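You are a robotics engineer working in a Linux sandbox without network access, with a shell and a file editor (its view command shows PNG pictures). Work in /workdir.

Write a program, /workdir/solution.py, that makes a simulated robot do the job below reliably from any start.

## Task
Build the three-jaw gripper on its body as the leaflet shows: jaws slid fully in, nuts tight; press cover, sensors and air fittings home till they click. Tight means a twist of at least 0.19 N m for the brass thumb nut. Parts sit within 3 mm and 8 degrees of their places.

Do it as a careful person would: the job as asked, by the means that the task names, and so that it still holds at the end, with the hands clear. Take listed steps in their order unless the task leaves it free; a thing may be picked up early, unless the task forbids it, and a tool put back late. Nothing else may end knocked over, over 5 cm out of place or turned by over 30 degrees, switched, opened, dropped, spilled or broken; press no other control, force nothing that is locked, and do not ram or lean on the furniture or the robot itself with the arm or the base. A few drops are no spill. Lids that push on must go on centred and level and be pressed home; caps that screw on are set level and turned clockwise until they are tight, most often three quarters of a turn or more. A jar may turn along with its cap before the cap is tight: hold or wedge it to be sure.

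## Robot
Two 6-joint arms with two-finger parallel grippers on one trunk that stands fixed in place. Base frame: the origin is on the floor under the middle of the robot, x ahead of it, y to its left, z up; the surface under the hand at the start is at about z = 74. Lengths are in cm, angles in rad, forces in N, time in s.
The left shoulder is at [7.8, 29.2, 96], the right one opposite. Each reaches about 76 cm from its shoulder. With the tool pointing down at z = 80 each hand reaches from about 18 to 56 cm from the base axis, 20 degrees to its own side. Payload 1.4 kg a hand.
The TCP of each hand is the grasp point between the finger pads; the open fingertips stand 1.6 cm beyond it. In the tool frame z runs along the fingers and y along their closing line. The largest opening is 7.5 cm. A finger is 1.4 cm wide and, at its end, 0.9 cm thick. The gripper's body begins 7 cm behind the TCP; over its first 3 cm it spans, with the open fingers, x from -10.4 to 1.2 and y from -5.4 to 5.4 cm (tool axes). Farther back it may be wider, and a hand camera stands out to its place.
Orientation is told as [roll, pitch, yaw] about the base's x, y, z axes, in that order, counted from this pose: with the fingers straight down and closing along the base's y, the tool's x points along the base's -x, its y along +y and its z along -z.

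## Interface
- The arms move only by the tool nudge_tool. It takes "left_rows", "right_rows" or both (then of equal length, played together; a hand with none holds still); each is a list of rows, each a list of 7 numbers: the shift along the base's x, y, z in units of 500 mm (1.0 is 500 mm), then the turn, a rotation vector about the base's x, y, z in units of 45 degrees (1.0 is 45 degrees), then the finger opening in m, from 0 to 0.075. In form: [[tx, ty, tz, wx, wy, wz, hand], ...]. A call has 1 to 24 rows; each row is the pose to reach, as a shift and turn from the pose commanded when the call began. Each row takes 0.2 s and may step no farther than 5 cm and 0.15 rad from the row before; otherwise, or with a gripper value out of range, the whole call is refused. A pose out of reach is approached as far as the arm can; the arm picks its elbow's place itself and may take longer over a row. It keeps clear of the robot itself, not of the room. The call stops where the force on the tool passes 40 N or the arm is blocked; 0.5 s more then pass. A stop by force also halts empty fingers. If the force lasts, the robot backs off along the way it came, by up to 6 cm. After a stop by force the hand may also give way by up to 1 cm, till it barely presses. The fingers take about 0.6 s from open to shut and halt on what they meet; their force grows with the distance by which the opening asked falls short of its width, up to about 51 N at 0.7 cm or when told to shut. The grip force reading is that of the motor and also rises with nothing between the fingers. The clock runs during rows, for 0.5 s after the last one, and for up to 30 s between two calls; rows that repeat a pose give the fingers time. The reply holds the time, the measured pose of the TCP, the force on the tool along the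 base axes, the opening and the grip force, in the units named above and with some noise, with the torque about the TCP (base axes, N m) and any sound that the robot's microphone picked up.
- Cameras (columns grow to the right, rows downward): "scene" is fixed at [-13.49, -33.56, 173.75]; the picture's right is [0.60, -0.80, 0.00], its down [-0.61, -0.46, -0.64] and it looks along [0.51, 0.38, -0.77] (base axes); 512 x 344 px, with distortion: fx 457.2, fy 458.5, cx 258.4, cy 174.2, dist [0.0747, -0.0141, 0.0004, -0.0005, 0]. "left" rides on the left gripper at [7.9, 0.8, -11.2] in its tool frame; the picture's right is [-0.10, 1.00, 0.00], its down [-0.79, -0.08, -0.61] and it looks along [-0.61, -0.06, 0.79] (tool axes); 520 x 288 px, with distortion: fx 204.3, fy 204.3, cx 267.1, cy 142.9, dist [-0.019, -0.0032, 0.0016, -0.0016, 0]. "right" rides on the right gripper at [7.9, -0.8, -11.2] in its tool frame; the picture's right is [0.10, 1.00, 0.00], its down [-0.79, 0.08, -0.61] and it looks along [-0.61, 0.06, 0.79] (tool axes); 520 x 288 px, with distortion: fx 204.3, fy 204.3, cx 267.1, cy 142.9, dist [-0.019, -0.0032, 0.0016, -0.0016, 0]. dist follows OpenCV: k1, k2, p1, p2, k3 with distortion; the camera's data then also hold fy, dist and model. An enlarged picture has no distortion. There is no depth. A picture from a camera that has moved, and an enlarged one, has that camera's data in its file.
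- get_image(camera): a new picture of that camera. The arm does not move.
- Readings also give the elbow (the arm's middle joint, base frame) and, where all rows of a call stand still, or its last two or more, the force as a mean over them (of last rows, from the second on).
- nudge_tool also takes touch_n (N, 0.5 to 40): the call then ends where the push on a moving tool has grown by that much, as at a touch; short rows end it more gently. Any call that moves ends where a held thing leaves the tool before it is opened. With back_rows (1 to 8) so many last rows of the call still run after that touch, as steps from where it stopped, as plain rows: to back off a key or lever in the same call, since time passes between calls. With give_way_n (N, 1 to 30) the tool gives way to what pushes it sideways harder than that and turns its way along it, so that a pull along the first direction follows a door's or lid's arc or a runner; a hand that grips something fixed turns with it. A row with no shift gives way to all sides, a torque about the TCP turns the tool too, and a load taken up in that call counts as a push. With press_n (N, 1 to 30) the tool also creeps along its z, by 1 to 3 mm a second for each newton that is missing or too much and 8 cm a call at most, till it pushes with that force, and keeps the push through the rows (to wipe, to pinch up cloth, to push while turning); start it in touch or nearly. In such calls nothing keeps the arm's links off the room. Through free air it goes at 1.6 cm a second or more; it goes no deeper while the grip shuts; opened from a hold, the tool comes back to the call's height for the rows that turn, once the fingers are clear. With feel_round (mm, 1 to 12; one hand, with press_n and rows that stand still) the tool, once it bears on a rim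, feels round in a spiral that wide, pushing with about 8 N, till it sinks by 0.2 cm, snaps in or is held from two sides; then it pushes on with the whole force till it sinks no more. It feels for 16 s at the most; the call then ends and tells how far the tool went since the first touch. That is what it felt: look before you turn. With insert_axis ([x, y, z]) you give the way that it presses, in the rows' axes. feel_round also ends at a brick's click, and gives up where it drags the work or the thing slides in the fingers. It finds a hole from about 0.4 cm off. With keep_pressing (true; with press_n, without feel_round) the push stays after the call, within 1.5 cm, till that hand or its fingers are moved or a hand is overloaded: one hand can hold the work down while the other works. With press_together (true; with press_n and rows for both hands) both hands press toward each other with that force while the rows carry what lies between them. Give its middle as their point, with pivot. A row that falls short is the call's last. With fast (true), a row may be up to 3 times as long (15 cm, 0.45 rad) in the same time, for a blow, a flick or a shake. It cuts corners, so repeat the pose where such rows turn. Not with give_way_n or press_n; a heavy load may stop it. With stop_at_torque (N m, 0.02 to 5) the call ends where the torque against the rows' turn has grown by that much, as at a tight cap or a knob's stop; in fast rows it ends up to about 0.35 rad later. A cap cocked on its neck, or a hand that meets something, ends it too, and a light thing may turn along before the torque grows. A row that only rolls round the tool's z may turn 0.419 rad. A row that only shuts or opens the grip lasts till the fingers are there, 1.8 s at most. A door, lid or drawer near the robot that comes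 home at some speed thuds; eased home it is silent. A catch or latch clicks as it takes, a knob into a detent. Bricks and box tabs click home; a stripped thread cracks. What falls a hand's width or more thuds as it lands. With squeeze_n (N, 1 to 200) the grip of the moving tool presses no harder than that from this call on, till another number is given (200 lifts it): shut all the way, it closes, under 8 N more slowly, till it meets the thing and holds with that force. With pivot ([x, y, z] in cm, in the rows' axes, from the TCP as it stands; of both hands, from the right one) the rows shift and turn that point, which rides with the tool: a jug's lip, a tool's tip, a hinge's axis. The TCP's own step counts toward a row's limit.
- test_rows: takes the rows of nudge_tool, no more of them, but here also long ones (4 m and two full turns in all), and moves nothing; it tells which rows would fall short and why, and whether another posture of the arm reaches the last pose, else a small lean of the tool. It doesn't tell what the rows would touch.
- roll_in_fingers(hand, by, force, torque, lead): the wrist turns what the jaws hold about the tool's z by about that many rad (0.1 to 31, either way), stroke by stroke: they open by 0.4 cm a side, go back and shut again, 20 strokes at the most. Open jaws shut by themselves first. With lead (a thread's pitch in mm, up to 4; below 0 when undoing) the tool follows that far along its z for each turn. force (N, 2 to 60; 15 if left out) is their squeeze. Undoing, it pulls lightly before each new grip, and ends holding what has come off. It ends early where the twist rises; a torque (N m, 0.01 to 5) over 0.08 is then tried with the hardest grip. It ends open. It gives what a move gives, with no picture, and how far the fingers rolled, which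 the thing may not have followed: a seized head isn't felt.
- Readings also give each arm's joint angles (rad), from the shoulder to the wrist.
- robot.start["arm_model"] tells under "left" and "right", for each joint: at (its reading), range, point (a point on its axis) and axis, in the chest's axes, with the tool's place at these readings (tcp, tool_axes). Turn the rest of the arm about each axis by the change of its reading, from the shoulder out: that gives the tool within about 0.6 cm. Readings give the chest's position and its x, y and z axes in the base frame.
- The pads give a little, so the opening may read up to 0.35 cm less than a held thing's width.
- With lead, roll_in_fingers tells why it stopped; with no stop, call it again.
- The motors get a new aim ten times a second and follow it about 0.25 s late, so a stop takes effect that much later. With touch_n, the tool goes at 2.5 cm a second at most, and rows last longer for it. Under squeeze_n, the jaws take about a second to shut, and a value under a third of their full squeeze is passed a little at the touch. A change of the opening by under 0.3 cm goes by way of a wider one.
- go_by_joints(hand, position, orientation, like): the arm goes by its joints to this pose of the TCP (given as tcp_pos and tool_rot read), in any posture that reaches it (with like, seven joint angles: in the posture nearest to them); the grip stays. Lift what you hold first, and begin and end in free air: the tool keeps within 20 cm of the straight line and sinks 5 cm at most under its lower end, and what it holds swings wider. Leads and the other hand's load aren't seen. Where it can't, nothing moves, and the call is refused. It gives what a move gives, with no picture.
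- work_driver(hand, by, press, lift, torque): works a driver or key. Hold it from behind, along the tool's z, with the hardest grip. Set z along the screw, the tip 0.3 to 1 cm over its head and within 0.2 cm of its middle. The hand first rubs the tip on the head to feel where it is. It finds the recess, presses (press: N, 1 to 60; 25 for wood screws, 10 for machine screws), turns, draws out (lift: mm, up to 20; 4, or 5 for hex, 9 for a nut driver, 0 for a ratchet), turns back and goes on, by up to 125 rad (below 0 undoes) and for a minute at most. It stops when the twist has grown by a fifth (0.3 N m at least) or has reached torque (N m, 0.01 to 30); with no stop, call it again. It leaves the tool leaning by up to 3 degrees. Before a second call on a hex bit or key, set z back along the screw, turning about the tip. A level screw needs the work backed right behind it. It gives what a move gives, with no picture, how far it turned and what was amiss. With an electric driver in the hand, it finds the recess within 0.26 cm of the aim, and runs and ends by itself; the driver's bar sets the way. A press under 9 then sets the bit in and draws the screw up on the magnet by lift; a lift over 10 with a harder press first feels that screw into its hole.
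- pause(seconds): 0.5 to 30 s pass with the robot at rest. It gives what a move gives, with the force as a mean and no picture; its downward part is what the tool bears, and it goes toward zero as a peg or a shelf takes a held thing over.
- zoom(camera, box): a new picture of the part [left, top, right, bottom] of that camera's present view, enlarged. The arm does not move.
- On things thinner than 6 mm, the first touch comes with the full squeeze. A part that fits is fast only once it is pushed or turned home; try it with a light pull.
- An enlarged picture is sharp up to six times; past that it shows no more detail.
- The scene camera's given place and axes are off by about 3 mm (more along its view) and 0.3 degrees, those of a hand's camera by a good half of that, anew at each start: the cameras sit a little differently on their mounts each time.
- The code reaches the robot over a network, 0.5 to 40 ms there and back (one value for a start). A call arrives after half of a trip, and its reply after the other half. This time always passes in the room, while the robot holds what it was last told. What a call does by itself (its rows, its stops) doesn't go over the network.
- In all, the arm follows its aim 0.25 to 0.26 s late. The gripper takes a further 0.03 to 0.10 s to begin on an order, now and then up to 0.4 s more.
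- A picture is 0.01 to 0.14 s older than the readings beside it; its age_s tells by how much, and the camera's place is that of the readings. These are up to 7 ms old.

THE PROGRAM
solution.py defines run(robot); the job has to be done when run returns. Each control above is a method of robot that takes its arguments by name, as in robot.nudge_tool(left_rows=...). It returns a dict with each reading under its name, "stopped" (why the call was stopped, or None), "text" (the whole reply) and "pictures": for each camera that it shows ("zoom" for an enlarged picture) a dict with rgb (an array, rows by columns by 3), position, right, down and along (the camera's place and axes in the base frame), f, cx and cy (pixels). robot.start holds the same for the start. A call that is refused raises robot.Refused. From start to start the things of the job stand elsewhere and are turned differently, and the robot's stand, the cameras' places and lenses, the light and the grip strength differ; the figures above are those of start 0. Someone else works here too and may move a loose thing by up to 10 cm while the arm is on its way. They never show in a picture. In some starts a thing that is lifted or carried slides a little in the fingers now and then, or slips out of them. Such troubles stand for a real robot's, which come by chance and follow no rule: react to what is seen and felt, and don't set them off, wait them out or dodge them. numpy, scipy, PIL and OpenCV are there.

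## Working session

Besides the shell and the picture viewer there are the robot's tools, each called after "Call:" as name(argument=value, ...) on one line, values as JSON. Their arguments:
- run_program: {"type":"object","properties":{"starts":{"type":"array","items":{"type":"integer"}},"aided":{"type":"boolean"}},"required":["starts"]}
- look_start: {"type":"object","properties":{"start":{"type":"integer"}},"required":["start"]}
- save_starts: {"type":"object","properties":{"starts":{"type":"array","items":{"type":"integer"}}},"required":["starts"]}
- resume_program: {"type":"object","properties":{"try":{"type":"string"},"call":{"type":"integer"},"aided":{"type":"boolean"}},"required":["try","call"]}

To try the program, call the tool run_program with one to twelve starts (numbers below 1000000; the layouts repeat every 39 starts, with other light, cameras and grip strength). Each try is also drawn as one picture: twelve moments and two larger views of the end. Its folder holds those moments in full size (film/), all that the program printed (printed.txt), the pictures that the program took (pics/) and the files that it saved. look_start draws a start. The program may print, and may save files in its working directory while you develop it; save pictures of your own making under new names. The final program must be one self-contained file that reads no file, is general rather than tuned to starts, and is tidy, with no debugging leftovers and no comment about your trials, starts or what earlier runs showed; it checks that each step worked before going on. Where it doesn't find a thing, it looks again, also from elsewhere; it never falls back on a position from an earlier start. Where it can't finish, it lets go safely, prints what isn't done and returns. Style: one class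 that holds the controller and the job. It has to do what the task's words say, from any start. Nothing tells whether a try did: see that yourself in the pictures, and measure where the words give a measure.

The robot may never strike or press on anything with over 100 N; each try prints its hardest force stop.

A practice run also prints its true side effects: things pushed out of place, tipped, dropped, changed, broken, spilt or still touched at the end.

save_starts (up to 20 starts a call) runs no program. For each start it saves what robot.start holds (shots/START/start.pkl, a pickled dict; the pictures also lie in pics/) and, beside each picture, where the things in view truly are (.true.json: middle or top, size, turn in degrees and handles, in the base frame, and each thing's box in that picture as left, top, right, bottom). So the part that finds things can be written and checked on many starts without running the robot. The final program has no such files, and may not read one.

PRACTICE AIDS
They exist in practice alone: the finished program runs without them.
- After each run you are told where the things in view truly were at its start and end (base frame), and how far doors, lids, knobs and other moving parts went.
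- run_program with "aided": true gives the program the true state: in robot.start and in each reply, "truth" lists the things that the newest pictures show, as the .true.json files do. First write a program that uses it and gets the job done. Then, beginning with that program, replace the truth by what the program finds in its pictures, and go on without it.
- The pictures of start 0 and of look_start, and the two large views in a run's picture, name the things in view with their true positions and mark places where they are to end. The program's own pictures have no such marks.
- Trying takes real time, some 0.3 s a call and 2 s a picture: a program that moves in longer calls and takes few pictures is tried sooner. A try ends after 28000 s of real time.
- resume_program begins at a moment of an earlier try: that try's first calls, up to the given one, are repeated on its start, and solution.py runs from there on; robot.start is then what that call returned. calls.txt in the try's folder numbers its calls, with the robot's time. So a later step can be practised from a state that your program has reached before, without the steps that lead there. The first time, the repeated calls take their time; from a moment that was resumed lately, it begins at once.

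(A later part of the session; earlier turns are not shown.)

Call:
run_program(starts=[148,150,151,154,131,120,119,122,124,127,130,133])

```text
start 148: the program ran to its end; ended at 1761 s after 1244 calls; force stops 0; side effects: none; picture: runs/045_start148/film.png
truly, at the start (base frame, cm): red buffer ring middle [35.2, 20.0, 74.6], turned -167.0 degrees; steel piston middle [38.8, 40.7, 75.7], turned -16.0 degrees; dark steel jaw middle [27.8, 33.0, 76.9], turned -90.0 degrees; blue stepped block middle [57.0, 14.9, 75.1], turned 135.0 degrees; green grip sleeve middle [28.3, 14.0, 75.1], turned 63.0 degrees; dark steel jaw middle [45.2, 17.2, 76.9], turned 22.0 degrees; blue stepped block middle [51.0, 25.0, 75.1], turned -103.0 degrees; green grip sleeve middle [33.0, -13.6, 75.1], turned 132.0 degrees; dark steel jaw middle [47.9, 36.3, 76.9], turned 138.0 degrees; blue stepped block middle [37.4, 28.4, 75.1], turned 90.0 degrees; green grip sleeve middle [23.6, 10.8, 75.1], turned -50.0 degrees; black round cover middle [50.9, 46.3, 74.7], turned -75.0 degrees; brass thumb nut middle [45.0, -31.3, 74.7], turned -152.0 degrees; brass thumb nut middle [32.2, -9.1, 74.7], turned -80.0 degrees; brass thumb nut middle [31.1, -20.9, 74.7], turned 142.0 degrees; orange sensor middle [56.0, 8.4, 76.7], turned -168.0 degrees
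truly, at the end (base frame, cm): dark steel jaw middle [47.2, 5.0, 81.1], turned -1.0 degrees; blue stepped block middle [48.4, 4.9, 80.8], turned -1.0 degrees; green grip sleeve middle [42.0, 1.6, 82.2], turned 56.0 degrees; dark steel jaw middle [42.4, 2.1, 81.1], turned -121.0 degrees; blue stepped block middle [41.8, 1.2, 80.8], turned -121.0 degrees; green grip sleeve middle [47.9, 5.0, 82.2], turned -116.0 degrees; black round cover middle [44.0, 5.0, 80.4], turned -111.0 degrees; brass thumb nut middle [42.0, 1.6, 84.0], turned -41.0 degrees; brass thumb nut middle [42.0, 8.4, 84.0], turned -92.0 degrees; brass thumb nut middle [47.9, 5.0, 84.0], turned 155.0 degrees; orange sensor middle [35.9, 1.1, 78.6], turned 148.0 degrees; orange sensor middle [36.0, 8.9, 78.6], turned -122.0 degrees
The gripper is built.

start 150: the program ran to its end; ended at 1799 s after 1290 calls; force stops 0; side effects: none; picture: runs/045_start150/film.png
truly, at the start (base frame, cm): red buffer ring middle [24.9, 8.7, 74.6], turned -59.0 degrees; steel piston middle [25.5, -2.1, 75.7], turned -4.0 degrees; dark steel jaw middle [53.1, 18.8, 76.9], turned 70.0 degrees; blue stepped block middle [61.8, 37.9, 75.1], turned -87.0 degrees; green grip sleeve middle [40.3, -11.4, 75.1], turned 47.0 degrees; dark steel jaw middle [44.8, 22.8, 76.9], turned 88.0 degrees; blue stepped block middle [53.5, 26.5, 75.1], turned -88.0 degrees; green grip sleeve middle [58.0, -16.9, 75.1], turned 123.0 degrees; dark steel jaw middle [36.0, 29.4, 76.9], turned -52.0 degrees; blue stepped block middle [28.1, 30.1, 75.1], turned -101.0 degrees; green grip sleeve middle [45.9, -13.2, 75.1], turned 142.0 degrees; black round cover middle [57.9, -1.5, 74.7], turned -48.0 degrees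; brass thumb nut middle [36.6, 10.4, 74.7], turned -32.0 degrees; brass thumb nut middle [34.1, -18.9, 74.7], turned 18.0 degrees; brass thumb nut middle [34.8, -12.0, 74.7], turned 98.0 degrees; orange sensor middle [42.8, -21.1, 76.7], turned -154.0 degrees
truly, at the end (base frame, cm): dark steel jaw middle [42.3, -2.9, 81.1], turned -121.0 degrees; blue stepped block middle [48.4, 0.0, 80.8], turned -3.0 degrees; green grip sleeve middle [47.9, 0.0, 82.2], turned -4.0 degrees; dark steel jaw middle [42.3, 2.9, 81.1], turned 119.0 degrees; blue stepped block middle [41.8, 3.9, 80.8], turned 120.0 degrees; green grip sleeve middle [42.0, 3.4, 82.2], turned 115.0 degrees; dark steel jaw middle [47.2, 0.0, 81.1], turned -1.0 degrees; blue stepped block middle [41.7, -3.9, 80.8], turned -120.0 degrees; green grip sleeve middle [42.0, -3.5, 82.2], turned -161.0 degrees; black round cover middle [44.0, 0.0, 80.4], turned -23.0 degrees; brass thumb nut middle [42.0, 3.4, 84.0], turned 8.0 degrees; brass thumb nut middle [47.9, 0.0, 84.0], turned -75.0 degrees; brass thumb nut middle [42.0, -3.4, 84.0], turned 36.0 degrees; orange sensor middle [36.0, -3.9, 78.6], turned -20.0 degrees; blue air fitting middle [36.0, 1.3, 77.9], turned -10.0 degrees; blue air fitting middle [36.0, -1.3, 77.9], turned 107.0 degrees
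The gripper is built.

start 151: the program ran to its end; ended at 2266 s after 2208 calls; force stops 0; side effects: tg nut0 on the floor; picture: runs/045_start151/film.png
truly, at the start (base frame, cm): red buffer ring middle [29.9, -17.0, 74.6], turned 11.0 degrees; steel piston middle [47.6, 21.8, 75.7], turned -114.0 degrees; dark steel jaw middle [28.7, 37.2, 76.9], turned 140.0 degrees; blue stepped block middle [28.1, 31.2, 75.1], turned -125.0 degrees; green grip sleeve middle [62.9, -12.2, 75.1], turned -31.0 degrees; dark steel jaw middle [43.2, 10.0, 76.9], turned -178.0 degrees; blue stepped block middle [29.1, 6.3, 75.1], turned 49.0 degrees; green grip sleeve middle [29.5, -11.5, 75.1], turned -88.0 degrees; dark steel jaw middle [42.7, 28.3, 76.9], turned 31.0 degrees; blue stepped block middle [39.5, 4.6, 75.1], turned -116.0 degrees; green grip sleeve middle [46.1, -22.4, 75.1], turned 177.0 degrees; black round cover middle [55.7, 1.2, 74.7], turned 125.0 degrees; brass thumb nut middle [23.8, -36.5, 74.7], turned -110.0 degrees; brass thumb nut middle [40.3, -26.2, 74.7], turned -19.0 degrees; brass thumb nut middle [62.0, -19.8, 74.7], turned 43.0 degrees; orange sensor middle [49.2, -3.0, 77.5], turned 91.0 degrees
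truly, at the end (base frame, cm): blue stepped block middle [41.8, -6.2, 80.8], turned 120.0 degrees; green grip sleeve middle [47.9, -10.0, 82.2], turned -65.0 degrees; blue stepped block middle [48.4, -10.1, 80.8], turned -1.0 degrees; green grip sleeve middle [42.0, -6.6, 82.2], turned -135.0 degrees; blue stepped block middle [41.7, -13.9, 80.8], turned -122.0 degrees; green grip sleeve middle [42.0, -13.5, 82.2], turned -107.0 degrees; black round cover middle [44.0, -10.0, 80.4], turned 160.0 degrees; brass thumb nut middle [42.0, -13.4, 84.0], turned 61.0 degrees; brass thumb nut middle [42.0, -6.6, 84.0], turned 16.0 degrees; orange sensor middle [49.2, -3.0, 77.5], turned 91.0 degrees; orange sensor middle [55.5, -6.6, 76.7], turned 70.0 degrees; blue air fitting middle [28.4, -33.9, 76.0], turned -74.0 degrees; blue air fitting middle [60.0, -40.6, 76.0], turned 128.0 degrees
Trouble: the nut has slipped out of the fingers.
Trouble: the right arm was stopped: stopped in row 1 (right hand): the held thing left the tool; the commanded pose is now the measured one.
Trouble: the nut is out of the fingers' reach.
Trouble: the nut is out of the fingers' reach.
Trouble: the nut has been moved.
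Trouble: the nut is no longer where it was.
Trouble: the nut is no longer where it was.
Trouble: the nut is no longer where it was.
Trouble: the nut has been moved.
Trouble: no nut is found that can be gripped and set down.
Trouble: the nut has been moved.
Trouble: the nut is no longer where it was.
Trouble: the nut is no longer where it was.
Trouble: the nut is no longer where it was.
Trouble: the nut has been moved.
Trouble: the nut is no longer where it was.
Trouble: the nut is no longer where it was.
Trouble: the nut is no longer where it was.
Trouble: the nut is no longer where it was.
Trouble: the nut has been moved.
Trouble: the nut is no longer where it was.
Trouble: no nut is found that can be gripped and set down.
Trouble: the nut is no longer where it was.
Trouble: the nut is out of the fingers' reach.
Trouble: the nut has been moved.
Trouble: the nut is no longer where it was.
Trouble: the nut is out of the fingers' reach.
Trouble: the step with the nut is not done, nor those after it.
Not finished: the step with the nut is not done, nor those after it.

start 154: the program ran to its end; ended at 1926 s after 1355 calls; force stops 0; side effects: none; picture: runs/045_start154/film.png
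truly, at the start (base frame, cm): red buffer ring middle [57.3, 21.1, 74.6], turned 42.0 degrees; steel piston middle [43.3, 26.5, 75.7], turned 2.0 degrees; dark steel jaw middle [59.7, 28.3, 76.9], turned -118.0 degrees; blue stepped block middle [32.5, 44.2, 75.1], turned 173.0 degrees; green grip sleeve middle [27.8, -16.5, 75.1], turned 45.0 degrees; dark steel jaw middle [26.6, 8.1, 76.9], turned 29.0 degrees; blue stepped block middle [41.2, 34.0, 75.1], turned -158.0 degrees; green grip sleeve middle [31.2, -3.2, 75.1], turned -117.0 degrees; dark steel jaw middle [36.4, 24.5, 76.9], turned 46.0 degrees; blue stepped block middle [40.6, 39.5, 75.1], turned -36.0 degrees; green grip sleeve middle [32.6, 1.3, 75.1], turned -110.0 degrees; black round cover middle [59.1, 36.3, 74.7], turned -84.0 degrees; brass thumb nut middle [40.8, -5.6, 74.7], turned 59.0 degrees; brass thumb nut middle [43.1, -17.3, 74.7], turned 15.0 degrees; brass thumb nut middle [57.8, -13.9, 74.7], turned -22.0 degrees; orange sensor middle [37.6, -25.2, 76.7], turned 144.0 degrees
truly, at the end (base frame, cm): dark steel jaw middle [47.3, 10.0, 81.1], turned -1.0 degrees; green grip sleeve middle [47.9, 10.0, 82.2], turned 100.0 degrees; dark steel jaw middle [42.3, 7.1, 81.1], turned -121.0 degrees; blue stepped block middle [41.7, 6.2, 80.8], turned -121.0 degrees; blue stepped block middle [48.4, 10.0, 80.8], turned -2.0 degrees; green grip sleeve middle [41.9, 6.6, 82.2], turned -88.0 degrees; black round cover middle [44.0, 10.0, 80.4], turned 30.0 degrees; brass thumb nut middle [42.0, 13.4, 84.0], turned 44.0 degrees; brass thumb nut middle [42.0, 6.5, 84.0], turned 98.0 degrees; brass thumb nut middle [48.0, 10.0, 84.0], turned 42.0 degrees; orange sensor middle [36.0, 6.1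, 78.6], turned -56.0 degrees; orange sensor middle [36.0, 13.9, 78.6], turned 115.0 degrees; blue air fitting middle [36.0, 11.3, 77.9], turned -34.0 degrees; blue air fitting middle [36.0, 8.7, 78.0], turned -37.0 degrees
Trouble: the block does not go in.
The gripper is built.

start 131: the program ran to its end; ended at 2035 s after 1450 calls; force stops 0; side effects: none; picture: runs/045_start131/film.png
truly, at the start (base frame, cm): red buffer ring middle [41.6, 10.6, 74.6], turned -136.0 degrees; steel piston middle [65.8, 3.3, 75.7], turned 47.0 degrees; dark steel jaw middle [38.4, 18.0, 76.9], turned -43.0 degrees; blue stepped block middle [59.6, 32.0, 75.1], turned 131.0 degrees; green grip sleeve middle [32.7, -17.4, 75.1], turned -73.0 degrees; dark steel jaw middle [42.7, 47.7, 76.9], turned 122.0 degrees; blue stepped block middle [49.0, 39.5, 75.1], turned -115.0 degrees; green grip sleeve middle [49.9, -13.8, 75.1], turned 18.0 degrees; dark steel jaw middle [64.5, 11.2, 76.9], turned 49.0 degrees; blue stepped block middle [53.2, 12.1, 75.1], turned -11.0 degrees; green grip sleeve middle [33.8, 9.9, 75.1], turned -62.0 degrees; black round cover middle [64.9, -15.9, 74.7], turned -66.0 degrees; brass thumb nut middle [35.2, -22.9, 74.7], turned -86.0 degrees; brass thumb nut middle [77.9, -18.7, 74.7], turned -38.0 degrees; brass thumb nut middle [62.0, -32.7, 74.7], turned -107.0 degrees; orange sensor middle [55.0, -40.1, 76.7], turned -155.0 degrees
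truly, at the end (base frame, cm): dark steel jaw middle [47.3, -2.9, 81.1], turned -121.0 degrees; blue stepped block middle [46.8, 3.8, 80.8], turned 119.0 degrees; green grip sleeve middle [52.9, 0.0, 82.2], turned -34.0 degrees; blue stepped block middle [46.7, -3.9, 80.8], turned -121.0 degrees; green grip sleeve middle [46.9, -3.5, 82.2], turned 44.0 degrees; dark steel jaw middle [52.2, 0.0, 81.1], turned 0.0 degrees; blue stepped block middle [53.4, 0.0, 80.8], turned 1.0 degrees; green grip sleeve middle [47.1, 3.4, 82.2], turned -171.0 degrees; black round cover middle [48.9, 0.0, 80.4], turned 1.0 degrees; brass thumb nut middle [47.0, 3.4, 84.0], turned -76.0 degrees; brass thumb nut middle [52.9, 0.0, 84.0], turned -24.0 degrees; brass thumb nut middle [47.0, -3.5, 84.0], turned -83.0 degrees; orange sensor middle [41.0, 3.9, 78.6], turned -49.0 degrees; orange sensor middle [41.0, -3.9, 78.6], turned -154.0 degrees; blue air fitting middle [41.0, -1.3, 77.9], turned -60.0 degrees; blue air fitting middle [41.0, 1.3, 77.9], turned -51.0 degrees
The gripper is built.

start 120: the program ran to its end; ended at 1746 s after 1258 calls; force stops 0; side effects: none; picture: runs/045_start120/film.png
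truly, at the start (base frame, cm): red buffer ring middle [50.4, 4.3, 74.6], turned 51.0 degrees; steel piston middle [38.5, 29.7, 75.7], turned -126.0 degrees; dark steel jaw middle [44.1, 49.8, 76.9], turned -88.0 degrees; blue stepped block middle [41.0, 41.8, 75.1], turned -159.0 degrees; green grip sleeve middle [64.6, -12.5, 75.1], turned 82.0 degrees; dark steel jaw middle [31.8, 4.2, 76.9], turned 23.0 degrees; blue stepped block middle [38.2, 49.3, 75.1], turned 20.0 degrees; green grip sleeve middle [40.8, -10.6, 75.1], turned 36.0 degrees; dark steel jaw middle [47.8, 35.8, 76.9], turned -153.0 degrees; blue stepped block middle [30.6, 52.8, 75.1], turned -69.0 degrees; green grip sleeve middle [59.9, 2.0, 75.1], turned 121.0 degrees; black round cover middle [57.4, 23.8, 74.7], turned -172.0 degrees; brass thumb nut middle [39.3, -21.5, 74.7], turned 27.0 degrees; brass thumb nut middle [45.7, -10.6, 74.7], turned 15.0 degrees; brass thumb nut middle [30.4, 19.1, 74.7], turned -79.0 degrees; orange sensor middle [59.8, 11.6, 76.7], turned -98.0 degrees
truly, at the end (base frame, cm): dark steel jaw middle [47.4, 12.2, 81.1], turned -121.0 degrees; blue stepped block middle [46.8, 18.9, 80.8], turned 119.0 degrees; green grip sleeve middle [47.0, 11.6, 82.2], turned 121.0 degrees; dark steel jaw middle [52.3, 15.0, 81.1], turned -1.0 degrees; blue stepped block middle [46.7, 11.2, 80.8], turned -121.0 degrees; green grip sleeve middle [47.0, 18.5, 82.2], turned 6.0 degrees; dark steel jaw middle [47.4, 17.9, 81.1], turned 119.0 degrees; blue stepped block middle [53.4, 15.0, 80.8], turned 0.0 degrees; green grip sleeve middle [52.9, 15.0, 82.2], turned 120.0 degrees; black round cover middle [49.0, 15.0, 80.4], turned -174.0 degrees; brass thumb nut middle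 [47.0, 11.6, 84.0], turned -34.0 degrees; brass thumb nut middle [53.0, 15.0, 84.0], turned 28.0 degrees; brass thumb nut middle [47.0, 18.4, 84.0], turned 168.0 degrees; orange sensor middle [41.0, 11.1, 78.6], turned -139.0 degrees
Trouble: the right arm was stopped: stopped in row 2 (right hand): the arm was blocked (hand on something outside); the commanded pose is now the measured one.
The gripper is built.

start 119: the program ran to its end; ended at 1810 s after 1294 calls; force stops 0; side effects: none; picture: runs/045_start119/film.png
truly, at the start (base frame, cm): red buffer ring middle [34.1, 47.8, 74.6], turned 9.0 degrees; steel piston middle [62.5, 9.9, 75.7], turned -40.0 degrees; dark steel jaw middle [64.1, 44.7, 76.9], turned -179.0 degrees; blue stepped block middle [45.1, 57.4, 75.1], turned -135.0 degrees; green grip sleeve middle [38.0, -9.9, 75.1], turned 60.0 degrees; dark steel jaw middle [47.4, 41.9, 76.9], turned -153.0 degrees; blue stepped block middle [39.7, 37.4, 75.1], turned -118.0 degrees; green grip sleeve middle [38.1, -15.3, 75.1], turned -133.0 degrees; dark steel jaw middle [65.2, 37.3, 76.9], turned 178.0 degrees; blue stepped block middle [32.6, 31.6, 75.1], turned 90.0 degrees; green grip sleeve middle [29.1, 9.4, 75.1], turned -58.0 degrees; black round cover middle [35.2, 23.5, 74.7], turned 83.0 degrees; brass thumb nut middle [30.9, 15.0, 74.7], turned -55.0 degrees; brass thumb nut middle [63.1, -7.0, 74.7], turned 3.0 degrees; brass thumb nut middle [33.0, -31.0, 74.7], turned 136.0 degrees; orange sensor middle [60.5, 1.1, 76.7], turned -155.0 degrees
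truly, at the end (base frame, cm): dark steel jaw middle [52.2, 10.0, 81.1], turned 0.0 degrees; blue stepped block middle [46.7, 6.2, 80.8], turned -121.0 degrees; green grip sleeve middle [53.0, 10.0, 82.2], turned 59.0 degrees; dark steel jaw middle [47.4, 12.8, 81.1], turned 119.0 degrees; blue stepped block middle [46.8, 13.9, 80.8], turned 119.0 degrees; green grip sleeve middle [47.0, 6.6, 82.2], turned -116.0 degrees; dark steel jaw middle [47.3, 7.1, 81.1], turned -121.0 degrees; blue stepped block middle [53.5, 10.0, 80.8], turned 0.0 degrees; black round cover middle [49.0, 10.0, 80.4], turned 3.0 degrees; brass thumb nut middle [47.0, 13.4, 84.0], turned -171.0 degrees; brass thumb nut middle [52.9, 10.0, 84.0], turned 21.0 degrees; brass thumb nut middle [47.0, 6.5, 84.0], turned 77.0 degrees; orange sensor middle [41.0, 13.9, 78.6], turned -107.0 degrees; orange sensor middle [41.0, 6.1, 78.6], turned 4.0 degrees; blue air fitting middle [41.0, 11.3, 77.9], turned 47.0 degrees; blue air fitting middle [41.0, 8.7, 77.9], turned 73.0 degrees
The gripper is built.

start 122: the program ran to its end; ended at 2075 s after 1458 calls; force stops 0; side effects: none; picture: runs/045_start122/film.png
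truly, at the start (base frame, cm): red buffer ring middle [43.5, 26.8, 74.6], turned 113.0 degrees; steel piston middle [67.2, 35.2, 75.7], turned 107.0 degrees; dark steel jaw middle [43.6, 13.3, 76.9], turned -126.0 degrees; blue stepped block middle [31.4, 19.9, 75.1], turned 44.0 degrees; green grip sleeve middle [58.9, 13.7, 75.1], turned 142.0 degrees; dark steel jaw middle [52.7, 39.9, 76.9], turned -67.0 degrees; blue stepped block middle [44.2, 39.6, 75.1], turned -168.0 degrees; green grip sleeve middle [38.8, 14.1, 75.1], turned -180.0 degrees; dark steel jaw middle [61.5, 21.4, 76.9], turned -171.0 degrees; blue stepped block middle [50.0, 13.2, 75.1], turned -56.0 degrees; green grip sleeve middle [35.8, -38.0, 75.1], turned 93.0 degrees; black round cover middle [65.4, -8.7, 74.7], turned -109.0 degrees; brass thumb nut middle [44.4, -19.5, 74.7], turned -112.0 degrees; brass thumb nut middle [58.8, -9.1, 74.7], turned -150.0 degrees; brass thumb nut middle [65.4, -15.7, 74.7], turned -168.0 degrees; orange sensor middle [35.6, 0.2, 76.7], turned 118.0 degrees
truly, at the end (base frame, cm): dark steel jaw middle [47.3, 2.9, 81.1], turned 119.0 degrees; blue stepped block middle [46.8, -3.8, 80.8], turned -119.0 degrees; green grip sleeve middle [52.9, 0.0, 82.2], turned 127.0 degrees; dark steel jaw middle [47.3, -2.8, 81.1], turned -121.0 degrees; blue stepped block middle [46.8, 3.9, 80.8], turned 118.0 degrees; green grip sleeve middle [47.0, 3.4, 82.2], turned -129.0 degrees; dark steel jaw middle [52.3, 0.0, 81.1], turned -1.0 degrees; blue stepped block middle [53.4, 0.0, 80.8], turned -1.0 degrees; green grip sleeve middle [47.0, -3.4, 82.2], turned 83.0 degrees; black round cover middle [48.9, 0.0, 80.4], turned -87.0 degrees; brass thumb nut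 middle [47.0, -3.4, 84.0], turned -46.0 degrees; brass thumb nut middle [47.0, 3.5, 84.0], turned -150.0 degrees; brass thumb nut middle [53.0, 0.0, 84.0], turned -165.0 degrees; orange sensor middle [41.0, 3.9, 78.6], turned 99.0 degrees; orange sensor middle [41.0, -3.9, 78.6], turned -30.0 degrees; blue air fitting middle [41.0, 1.3, 77.9], turned -157.0 degrees
The gripper is built.

start 124: the program ran to its end; ended at 1875 s after 1340 calls; force stops 0; side effects: none; picture: runs/045_start124/film.png
truly, at the start (base frame, cm): red buffer ring middle [23.0, 51.6, 74.6], turned -132.0 degrees; steel piston middle [20.3, 39.1, 75.7], turned 28.0 degrees; dark steel jaw middle [37.1, 25.7, 76.9], turned 31.0 degrees; blue stepped block middle [26.4, 41.8, 75.1], turned -79.0 degrees; green grip sleeve middle [26.7, 13.4, 75.1], turned 143.0 degrees; dark steel jaw middle [19.9, 17.8, 76.9], turned -46.0 degrees; blue stepped block middle [32.7, 36.9, 75.1], turned -103.0 degrees; green grip sleeve middle [27.2, -10.8, 75.1], turned 24.0 degrees; dark steel jaw middle [53.7, 40.8, 76.9], turned 10.0 degrees; blue stepped block middle [38.9, 48.8, 75.1], turned 154.0 degrees; green grip sleeve middle [39.5, -25.4, 75.1], turned -50.0 degrees; black round cover middle [28.4, 22.4, 74.7], turned 144.0 degrees; brass thumb nut middle [51.4, -27.3, 74.7], turned 133.0 degrees; brass thumb nut middle [35.7, -16.3, 74.7], turned -117.0 degrees; brass thumb nut middle [49.5, 3.6, 74.7], turned -91.0 degrees; orange sensor middle [47.0, 4.4, 74.7], turned 22.0 degrees
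truly, at the end (base frame, cm): dark steel jaw middle [37.3, 7.1, 81.1], turned -121.0 degrees; blue stepped block middle [43.4, 10.0, 80.8], turned 1.0 degrees; green grip sleeve middle [42.9, 10.0, 82.2], turned -83.0 degrees; dark steel jaw middle [37.4, 12.8, 81.1], turned 119.0 degrees; blue stepped block middle [36.7, 6.1, 80.8], turned -121.0 degrees; green grip sleeve middle [37.1, 13.4, 82.2], turned 31.0 degrees; dark steel jaw middle [42.3, 10.0, 81.1], turned -1.0 degrees; blue stepped block middle [36.9, 13.8, 80.8], turned 118.0 degrees; green grip sleeve middle [37.0, 6.6, 82.2], turned -89.0 degrees; black round cover middle [39.0, 9.9, 80.4], turned 68.0 degrees; brass thumb nut middle [37.0, 6.5, 84.0], turned 172.0 degrees; brass thumb nut middle [37.1, 13.4, 84.0], turned -159.0 degrees; brass thumb nut middle [43.0, 10.0, 84.0], turned -139.0 degrees; orange sensor middle [31.0, 13.9, 78.6], turned -118.0 degrees; orange sensor middle [31.0, 6.1, 78.6], turned 105.0 degrees; blue air fitting middle [31.0, 11.3, 77.9], turned -136.0 degrees
Trouble: the jaw has been moved.
Trouble: the jaw does not enter its slot.
The gripper is built.

start 127: the program ran to its end; ended at 2290 s after 1579 calls; force stops 0; side effects: none; picture: runs/045_start127/film.png
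truly, at the start (base frame, cm): red buffer ring middle [34.7, 22.3, 74.6], turned -161.0 degrees; steel piston middle [43.0, 11.3, 75.7], turned 155.0 degrees; dark steel jaw middle [35.4, 11.8, 76.9], turned 72.0 degrees; blue stepped block middle [47.4, 25.8, 75.1], turned -26.0 degrees; green grip sleeve middle [36.8, -23.6, 75.1], turned 7.0 degrees; dark steel jaw middle [49.7, 11.0, 76.9], turned -75.0 degrees; blue stepped block middle [55.8, 9.8, 75.1], turned 159.0 degrees; green grip sleeve middle [35.3, -6.8, 75.1], turned 29.0 degrees; dark steel jaw middle [72.0, 38.1, 76.9], turned -9.0 degrees; blue stepped block middle [65.1, 0.7, 75.1], turned 123.0 degrees; green grip sleeve middle [33.9, -43.0, 75.1], turned 65.0 degrees; black round cover middle [66.9, 19.4, 74.7], turned -167.0 degrees; brass thumb nut middle [69.1, -35.4, 74.7], turned 15.0 degrees; brass thumb nut middle [42.6, -38.7, 74.7], turned 123.0 degrees; brass thumb nut middle [51.4, -18.0, 74.7], turned 78.0 degrees; orange sensor middle [45.9, -29.5, 76.7], turned 133.0 degrees
truly, at the end (base frame, cm): dark steel jaw middle [52.4, -2.2, 81.1], turned 119.0 degrees; blue stepped block middle [58.4, -5.0, 80.8], turned -1.0 degrees; green grip sleeve middle [52.0, -1.6, 82.2], turned -8.0 degrees; blue stepped block middle [51.8, -1.2, 80.8], turned 119.0 degrees; green grip sleeve middle [52.0, -8.5, 82.2], turned 122.0 degrees; blue stepped block middle [51.7, -8.9, 80.8], turned -121.0 degrees; green grip sleeve middle [57.9, -5.0, 82.2], turned 33.0 degrees; black round cover middle [54.0, -5.0, 80.4], turned 152.0 degrees; brass thumb nut middle [57.9, -5.0, 84.0], turned 51.0 degrees; brass thumb nut middle [52.0, -8.5, 84.0], turned -144.0 degrees; brass thumb nut middle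 [52.0, -1.6, 84.0], turned 54.0 degrees; orange sensor middle [46.0, -8.9, 78.6], turned 144.0 degrees; orange sensor middle [46.0, -1.1, 78.6], turned 16.0 degrees; blue air fitting middle [46.0, -6.3, 77.9], turned 106.0 degrees; blue air fitting middle [46.0, -3.7, 77.9], turned -27.0 degrees
Trouble: the block is held so that it cannot be put in.
Trouble: the block does not go in.
The gripper is built.

start 130: the program ran to its end; ended at 2312 s after 1661 calls; force stops 0; side effects: none; picture: runs/045_start130/film.png
truly, at the start (base frame, cm): red buffer ring middle [38.4, 28.4, 74.6], turned 75.0 degrees; steel piston middle [49.9, -11.1, 75.7], turned 6.0 degrees; dark steel jaw middle [40.3, 39.8, 76.9], turned -157.0 degrees; blue stepped block middle [50.2, 26.2, 75.1], turned 138.0 degrees; green grip sleeve middle [35.1, -21.7, 75.1], turned 95.0 degrees; dark steel jaw middle [56.5, 18.9, 76.9], turned 136.0 degrees; blue stepped block middle [54.4, 33.8, 75.1], turned 92.0 degrees; green grip sleeve middle [50.3, -20.0, 75.1], turned -25.0 degrees; dark steel jaw middle [65.6, 5.6, 76.9], turned 134.0 degrees; blue stepped block middle [63.6, 36.2, 75.1], turned -164.0 degrees; green grip sleeve middle [50.5, -26.6, 75.1], turned -158.0 degrees; black round cover middle [38.6, 12.9, 74.7], turned 64.0 degrees; brass thumb nut middle [35.3, -37.0, 74.7], turned 55.0 degrees; brass thumb nut middle [54.6, -19.9, 74.7], turned 91.0 degrees; brass thumb nut middle [36.0, -10.0, 74.7], turned -34.0 degrees; orange sensor middle [40.8, -10.6, 76.7], turned -60.0 degrees
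truly, at the end (base frame, cm): dark steel jaw middle [52.4, -2.8, 81.1], turned -120.0 degrees; blue stepped block middle [51.8, 3.9, 80.8], turned 118.0 degrees; green grip sleeve middle [52.1, 3.4, 82.2], turned 103.0 degrees; dark steel jaw middle [52.4, 2.8, 81.1], turned 119.0 degrees; blue stepped block middle [58.4, 0.0, 80.8], turned 0.0 degrees; green grip sleeve middle [58.0, 0.0, 82.2], turned -2.0 degrees; blue stepped block middle [51.8, -3.8, 80.8], turned -121.0 degrees; green grip sleeve middle [52.0, -3.4, 82.2], turned -151.0 degrees; black round cover middle [54.0, 0.0, 80.4], turned 131.0 degrees; brass thumb nut middle [58.0, 0.0, 84.0], turned 163.0 degrees; brass thumb nut middle [52.0, -3.4, 84.0], turned 93.0 degrees; brass thumb nut middle [52.0, 3.4, 84.0], turned -79.0 degrees; orange sensor middle [46.0, -3.9, 78.6], turned 42.0 degrees; orange sensor middle [46.0, 3.9, 78.6], turned 69.0 degrees; blue air fitting middle [46.0, 1.3, 77.9], turned -4.0 degrees; blue air fitting middle [46.0, -1.3, 77.9], turned 51.0 degrees
The gripper is built.

start 133: the program ran to its end; ended at 1795 s after 1245 calls; force stops 0; side effects: none; picture: runs/045_start133/film.png
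truly, at the start (base frame, cm): red buffer ring middle [24.0, -5.6, 74.6], turned -126.0 degrees; steel piston middle [21.4, -19.7, 75.7], turned -66.0 degrees; blue stepped block middle [42.0, 13.9, 75.1], turned -169.0 degrees; green grip sleeve middle [55.3, -27.7, 75.1], turned 151.0 degrees; dark steel jaw middle [30.9, 17.0, 76.9], turned -25.0 degrees; blue stepped block middle [55.9, 15.3, 75.1], turned 101.0 degrees; green grip sleeve middle [36.2, -40.8, 75.1], turned -19.0 degrees; dark steel jaw middle [25.5, 30.8, 76.9], turned -103.0 degrees; blue stepped block middle [25.1, 0.8, 75.1], turned -153.0 degrees; green grip sleeve middle [57.5, -19.6, 75.1], turned -88.0 degrees; black round cover middle [32.5, 10.8, 74.7], turned -72.0 degrees; brass thumb nut middle [30.8, -20.9, 74.7], turned 25.0 degrees; brass thumb nut middle [37.7, -28.0, 74.7], turned 156.0 degrees; brass thumb nut middle [47.4, -14.6, 74.7], turned -74.0 degrees; orange sensor middle [53.2, 8.9, 76.7], turned -141.0 degrees; orange sensor middle [32.6, -12.7, 76.7], turned 135.0 degrees
truly, at the end (base frame, cm): dark steel jaw middle [42.3, -5.0, 81.1], turned -1.0 degrees; blue stepped block middle [36.8, -1.2, 80.8], turned 121.0 degrees; green grip sleeve middle [43.0, -5.0, 82.2], turned 173.0 degrees; dark steel jaw middle [37.4, -2.2, 81.1], turned 119.0 degrees; blue stepped block middle [36.8, -8.8, 80.8], turned -122.0 degrees; green grip sleeve middle [37.0, -8.4, 82.2], turned 150.0 degrees; dark steel jaw middle [37.4, -7.8, 81.1], turned -121.0 degrees; blue stepped block middle [43.4, -5.0, 80.8], turned -1.0 degrees; green grip sleeve middle [37.0, -1.6, 82.2], turned -14.0 degrees; black round cover middle [39.0, -5.0, 80.4], turned -132.0 degrees; brass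 thumb nut middle [37.0, -1.6, 84.0], turned 100.0 degrees; brass thumb nut middle [37.0, -8.4, 84.0], turned -72.0 degrees; brass thumb nut middle [42.9, -5.0, 84.0], turned -157.0 degrees; orange sensor middle [31.0, -8.9, 78.6], turned 151.0 degrees; orange sensor middle [31.0, -1.1, 78.6], turned 110.0 degrees; blue air fitting middle [31.0, -3.7, 77.9], turned 145.0 degrees
The gripper is built.
```

```bash
cd /workdir; wc -l solution.py; cmp solution.py tmp/release_045.py && echo same; ls runs | tail -15; ls runs/045_start151; cat runs/045_start151/printed.txt; wc -l runs/045_start151/calls.txt
```

```text
2033 solution.py
same
044_start145
044_start146
044_start86
045_start119
045_start120
045_start122
045_start124
045_start127
045_start130
045_start131
045_start133
045_start148
045_start150
045_start151
045_start154
calls.txt
film
film.png
pics
printed.txt
solution.py
Trouble: the nut has slipped out of the fingers.
Trouble: the right arm was stopped: stopped in row 1 (right hand): the held thing left the tool; the commanded pose is now the measured one.
Trouble: the nut is out of the fingers' reach.
Trouble: the nut is out of the fingers' reach.
Trouble: the nut has been moved.
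Trouble: the nut is no longer where it was.
Trouble: the nut is no longer where it was.
Trouble: the nut is no longer where it was.
Trouble: the nut has been moved.
Trouble: no nut is found that can be gripped and set down.
Trouble: the nut has been moved.
Trouble: the nut is no longer where it was.
Trouble: the nut is no longer where it was.
Trouble: the nut is no longer where it was.
Trouble: the nut has been moved.
Trouble: the nut is no longer where it was.
Trouble: the nut is no longer where it was.
Trouble: the nut is no longer where it was.
Trouble: the nut is no longer where it was.
Trouble: the nut has been moved.
Trouble: the nut is no longer where it was.
Trouble: no nut is found that can be gripped and set down.
Trouble: the nut is no longer where it was.
Trouble: the nut is out of the fingers' reach.
Trouble: the nut has been moved.
Trouble: the nut is no longer where it was.
Trouble: the nut is out of the fingers' reach.
Trouble: the step with the nut is not done, nor those after it.
Not finished: the step with the nut is not done, nor those after it.
2208 runs/045_start151/calls.txt
```

```bash
cd /workdir; wc -l src/*.py; cat src/h_job.py
```

```text
   271 src/a_geom.py
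   102 src/b_parts.py
   246 src/c_vision.py
    98 src/d_detect.py
   377 src/e_robot.py
   445 src/f_map.py
   364 src/g_skills.py
   171 src/h_job.py
  2074 total
    # ---- the steps

    def steps(self):
        """The leaflet's steps in their order, each as a list of goals.

        Entry is the height over its seat at which a part meets its hole or stud; it is let go at release."""
        def goals(kind, skill, seats, entry, release=0.0):
            way = [lift(h) for h in (release, (release + entry) / 2, entry + 0.5, entry + 3)]
            if kind is JAW:
                way = pose([(0, 0, 0), (MOUTH / 2, 0, 0), (MOUTH, 0, 0), (MOUTH, 0, 3)])
            if kind is NUT:
                way[1] = way[0] @ about(2, -0.8)
            return [Rec(kind=kind, skill=skill, seat=seat, entry=entry, release=release, way=self.body @ seat @ way,
                        slot=k if kind.count == 3 else None, price=0.0, clicked=False, done=False)
                    for k, seat in enumerate(seats)]

        jaws = about(2, SLOTS) @ pose((STUD_RADIUS, 0, LEDGE))
        return [goals(RING, self.lower_in, [lift(BORE_FLOOR)], BODY_TOP - BORE_FLOOR, 3.0),
                goals(PISTON, self.lower_in, [lift(BORE_FLOOR + 1.2)], BODY_TOP - BORE_FLOOR - 1.2, 0.15),
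                goals(JAW, self.slide_in, jaws, 0.0),
                goals(COVER, self.press_in, [lift(BODY_TOP)], 1.16),
                goals(BLOCK, self.lower_in, jaws @ lift(1.4), STUD_TOP - 1.75),
                goals(SLEEVE, self.lower_in, jaws @ lift(2.83), STUD_TOP - 2.83, 0.4),
                goals(NUT, self.start_nut, jaws @ lift(5.03), STUD_TOP - 5.03, 0.6),
                goals(FITTING, self.press_in, pose([(PORT_X, y, PORT_TOP - 1.3) for y in FITTING_PORTS]), 1.3),
                goals(SENSOR, self.press_in, pose([(PORT_X, y, PORT_TOP - 1.3) for y in SENSOR_PORTS]), 1.3)]

    def still_held(self, arm):
        if arm.held and arm.width < min(arm.held.width - 0.45, 0.5 * arm.held.width):
            arm.held = None
        return arm.held is not None

    def put_in(self, arm, goal, again=False):
        """Does the goal's skill with the held part. If that fails, the part is taken out again."""
        try:
            if again:
                self.back_out(arm, goal)
            goal.skill(arm, goal)
        except self.faults:
            arm.shunned.append(arm.tool)
            if self.still_held(arm):
                self.back_out(arm, goal)
            raise
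        finally:
            if arm.held is None:
                self.built.append(Rec(kind=goal.kind, T=self.body @ goal.seat, goal=goal, tight=False))

    def deliver(self, kind, parts, goals):
        """Takes one of the parts and puts it in, or sets it down where it can be gripped better. Failing that,
        it frees a part that cannot be gripped, or else the goal. Returns the arm."""
        plan = self.plan(parts, goals) if parts and goals else None
        self.log("plan", kind.name, plan and (plan.cost, plan.arm.hand, plan.part.T[:3, 3], plan.goal.way[0][:3, 3]))
        if plan is None:
            stuck = [part for part in parts if self.effort(part) == np.inf]
            if stuck:
                return self.pull_clear(stuck[0])
            if parts and goals and goals[0].seat is not None:
                return self.move_away(min(self.loose, key=lambda part: norm((part.T - goals[0].way[0])[:3, 3])))
            raise Trouble(f"no {kind.name} is found that can be gripped and set down")
        plan = self.take(plan)
        self.measure_held(plan.arm)
        if plan.goal.seat is None:
            self.set_down(plan.arm, self.bring(plan.arm, [plan.goal]))
        else:
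            self.put_in(plan.arm, self.bring(plan.arm, goals))
        return plan.arm

    def move_away(self, part):
        return self.deliver(part.kind, [part], self.spots(part.kind, part.kind.rests[:2], part))

    def fetch(self, goals, attempt):
        kind = goals[0].kind
        if not any(part.kind is kind for part in self.loose):
            self.survey([kind], 3.0 * (-1) ** attempt * (attempt % 3))
        return self.deliver(kind, [part for part in self.loose if part.kind is kind], goals)

    def effort(self, part):
        """The cost of the best grip on a loose part."""
        grips = self.grips(part.kind)
        return (self.options(part.kind, grips, rise(part.T), 1.2, part)[0] + grips.dislike).min()

    def shut_in(self, part, steps):
        """Whether a loose part will be hard to grip once all that goes before it is built."""
        if norm(part.T[:2, 3] - self.body[:2, 3]) > 15:
            return False
        built, now = self.built, self.effort(part)
        self.built = [Rec(kind=goal.kind, T=self.body @ goal.seat)
                      for goals in steps[:KINDS.index(part.kind)] for goal in goals]
        later, self.built = self.effort(part), built
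        self.log("shut in", part.kind.name, now, later) if later > 1.5 else None
        return later > now + 1.5

    def make_room(self, goals, steps):
        """Moves loose parts away from the body if they stand in the way to these goals, or before they are shut in."""
        way = apply(np.concatenate([goal.way for goal in goals]), goals[0].kind.shape.points)
        for _ in range(4):
            part = next((part for part in self.loose
                         if distance(way, [(part.kind.shape, part.T)]).min() < 1.8 or self.shut_in(part, steps)), None)
            try:
                if part is None:
                    return
                self.move_away(part)
            except self.faults as trouble:
                self.recover(trouble)

    def recover(self, trouble):
        """Frees both hands: what they hold goes to a free spot of the table."""
        print(f"Trouble: {trouble}.")
        self.log("TROUBLE", trouble)
        for arm, attempt in product(self.arms, range(4)):
            try:
                if self.still_held(arm):
                    kind, as_held = arm.held.kind, arm.held.T[2, :3]
                    rests = (kind.rests[:1], kind.rests, resting(kind, as_held))[min(attempt, 2)]
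                    self.set_down(arm, self.bring(arm, self.spots(kind, rests, None, [(0, 0), (1, 0)])))
                    arm.free = True
                elif not arm.parked and not arm.free:
                    self.relax(arm)
                    self.let_go(arm, 0.9 * (arm.opening == 0), np.clip(TRAVEL_HEIGHT - arm.tool[2, 3], 0.5, 5.0))
                    arm.free = True
                    self.scan(arm)
            except self.faults as more:
                print(f"Trouble: {more}.")
                self.log("TROUBLE in recovery", more)

    def do_step(self, goals):
        """Works at a step till all its goals are seen to be met, or it has gone wrong too often."""
        arm, troubles = None, 0
        for _ in range(8 + 8 * len(goals)):
            begun = [part for part in self.built if part.goal in goals and not part.goal.done]
            try:
                if begun:
                    arm = self.finish(begun[0], arm)
                    begun[0].goal.done = arm is None
                else:
                    arm = self.fetch([goal for goal in goals if not goal.done], troubles)
            except self.faults as trouble:
                arm, troubles = None, troubles + 1
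                self.recover(trouble)
            if all(goal.done for goal in goals):
                self.log("STEP DONE", goals[0].kind.name)
                return
        raise Trouble(f"the step with the {goals[0].kind.name} is not done, nor those after it")

    def work(self):
        try:
            self.prepare()
            self.survey(KINDS)
            self.mark_field()
            steps = self.steps()
            for goals in steps:
                self.make_room(goals, steps)
                self.do_step(goals)
            nuts = next(goals for goals in steps if goals[0].kind is NUT)
            for goal in nuts:
                goal.done = False
            self.do_step(nuts)
            print("The gripper is built.")
        except self.faults as trouble:
            self.recover(trouble)
            print(f"Not finished: {trouble}.")
        for arm, _ in product(self.arms, range(2)):
            try:
                if not arm.parked:
                    self.park(arm)
            except self.faults as trouble:
                self.recover(trouble)


def run(robot):
    Assembly(robot).work()
```

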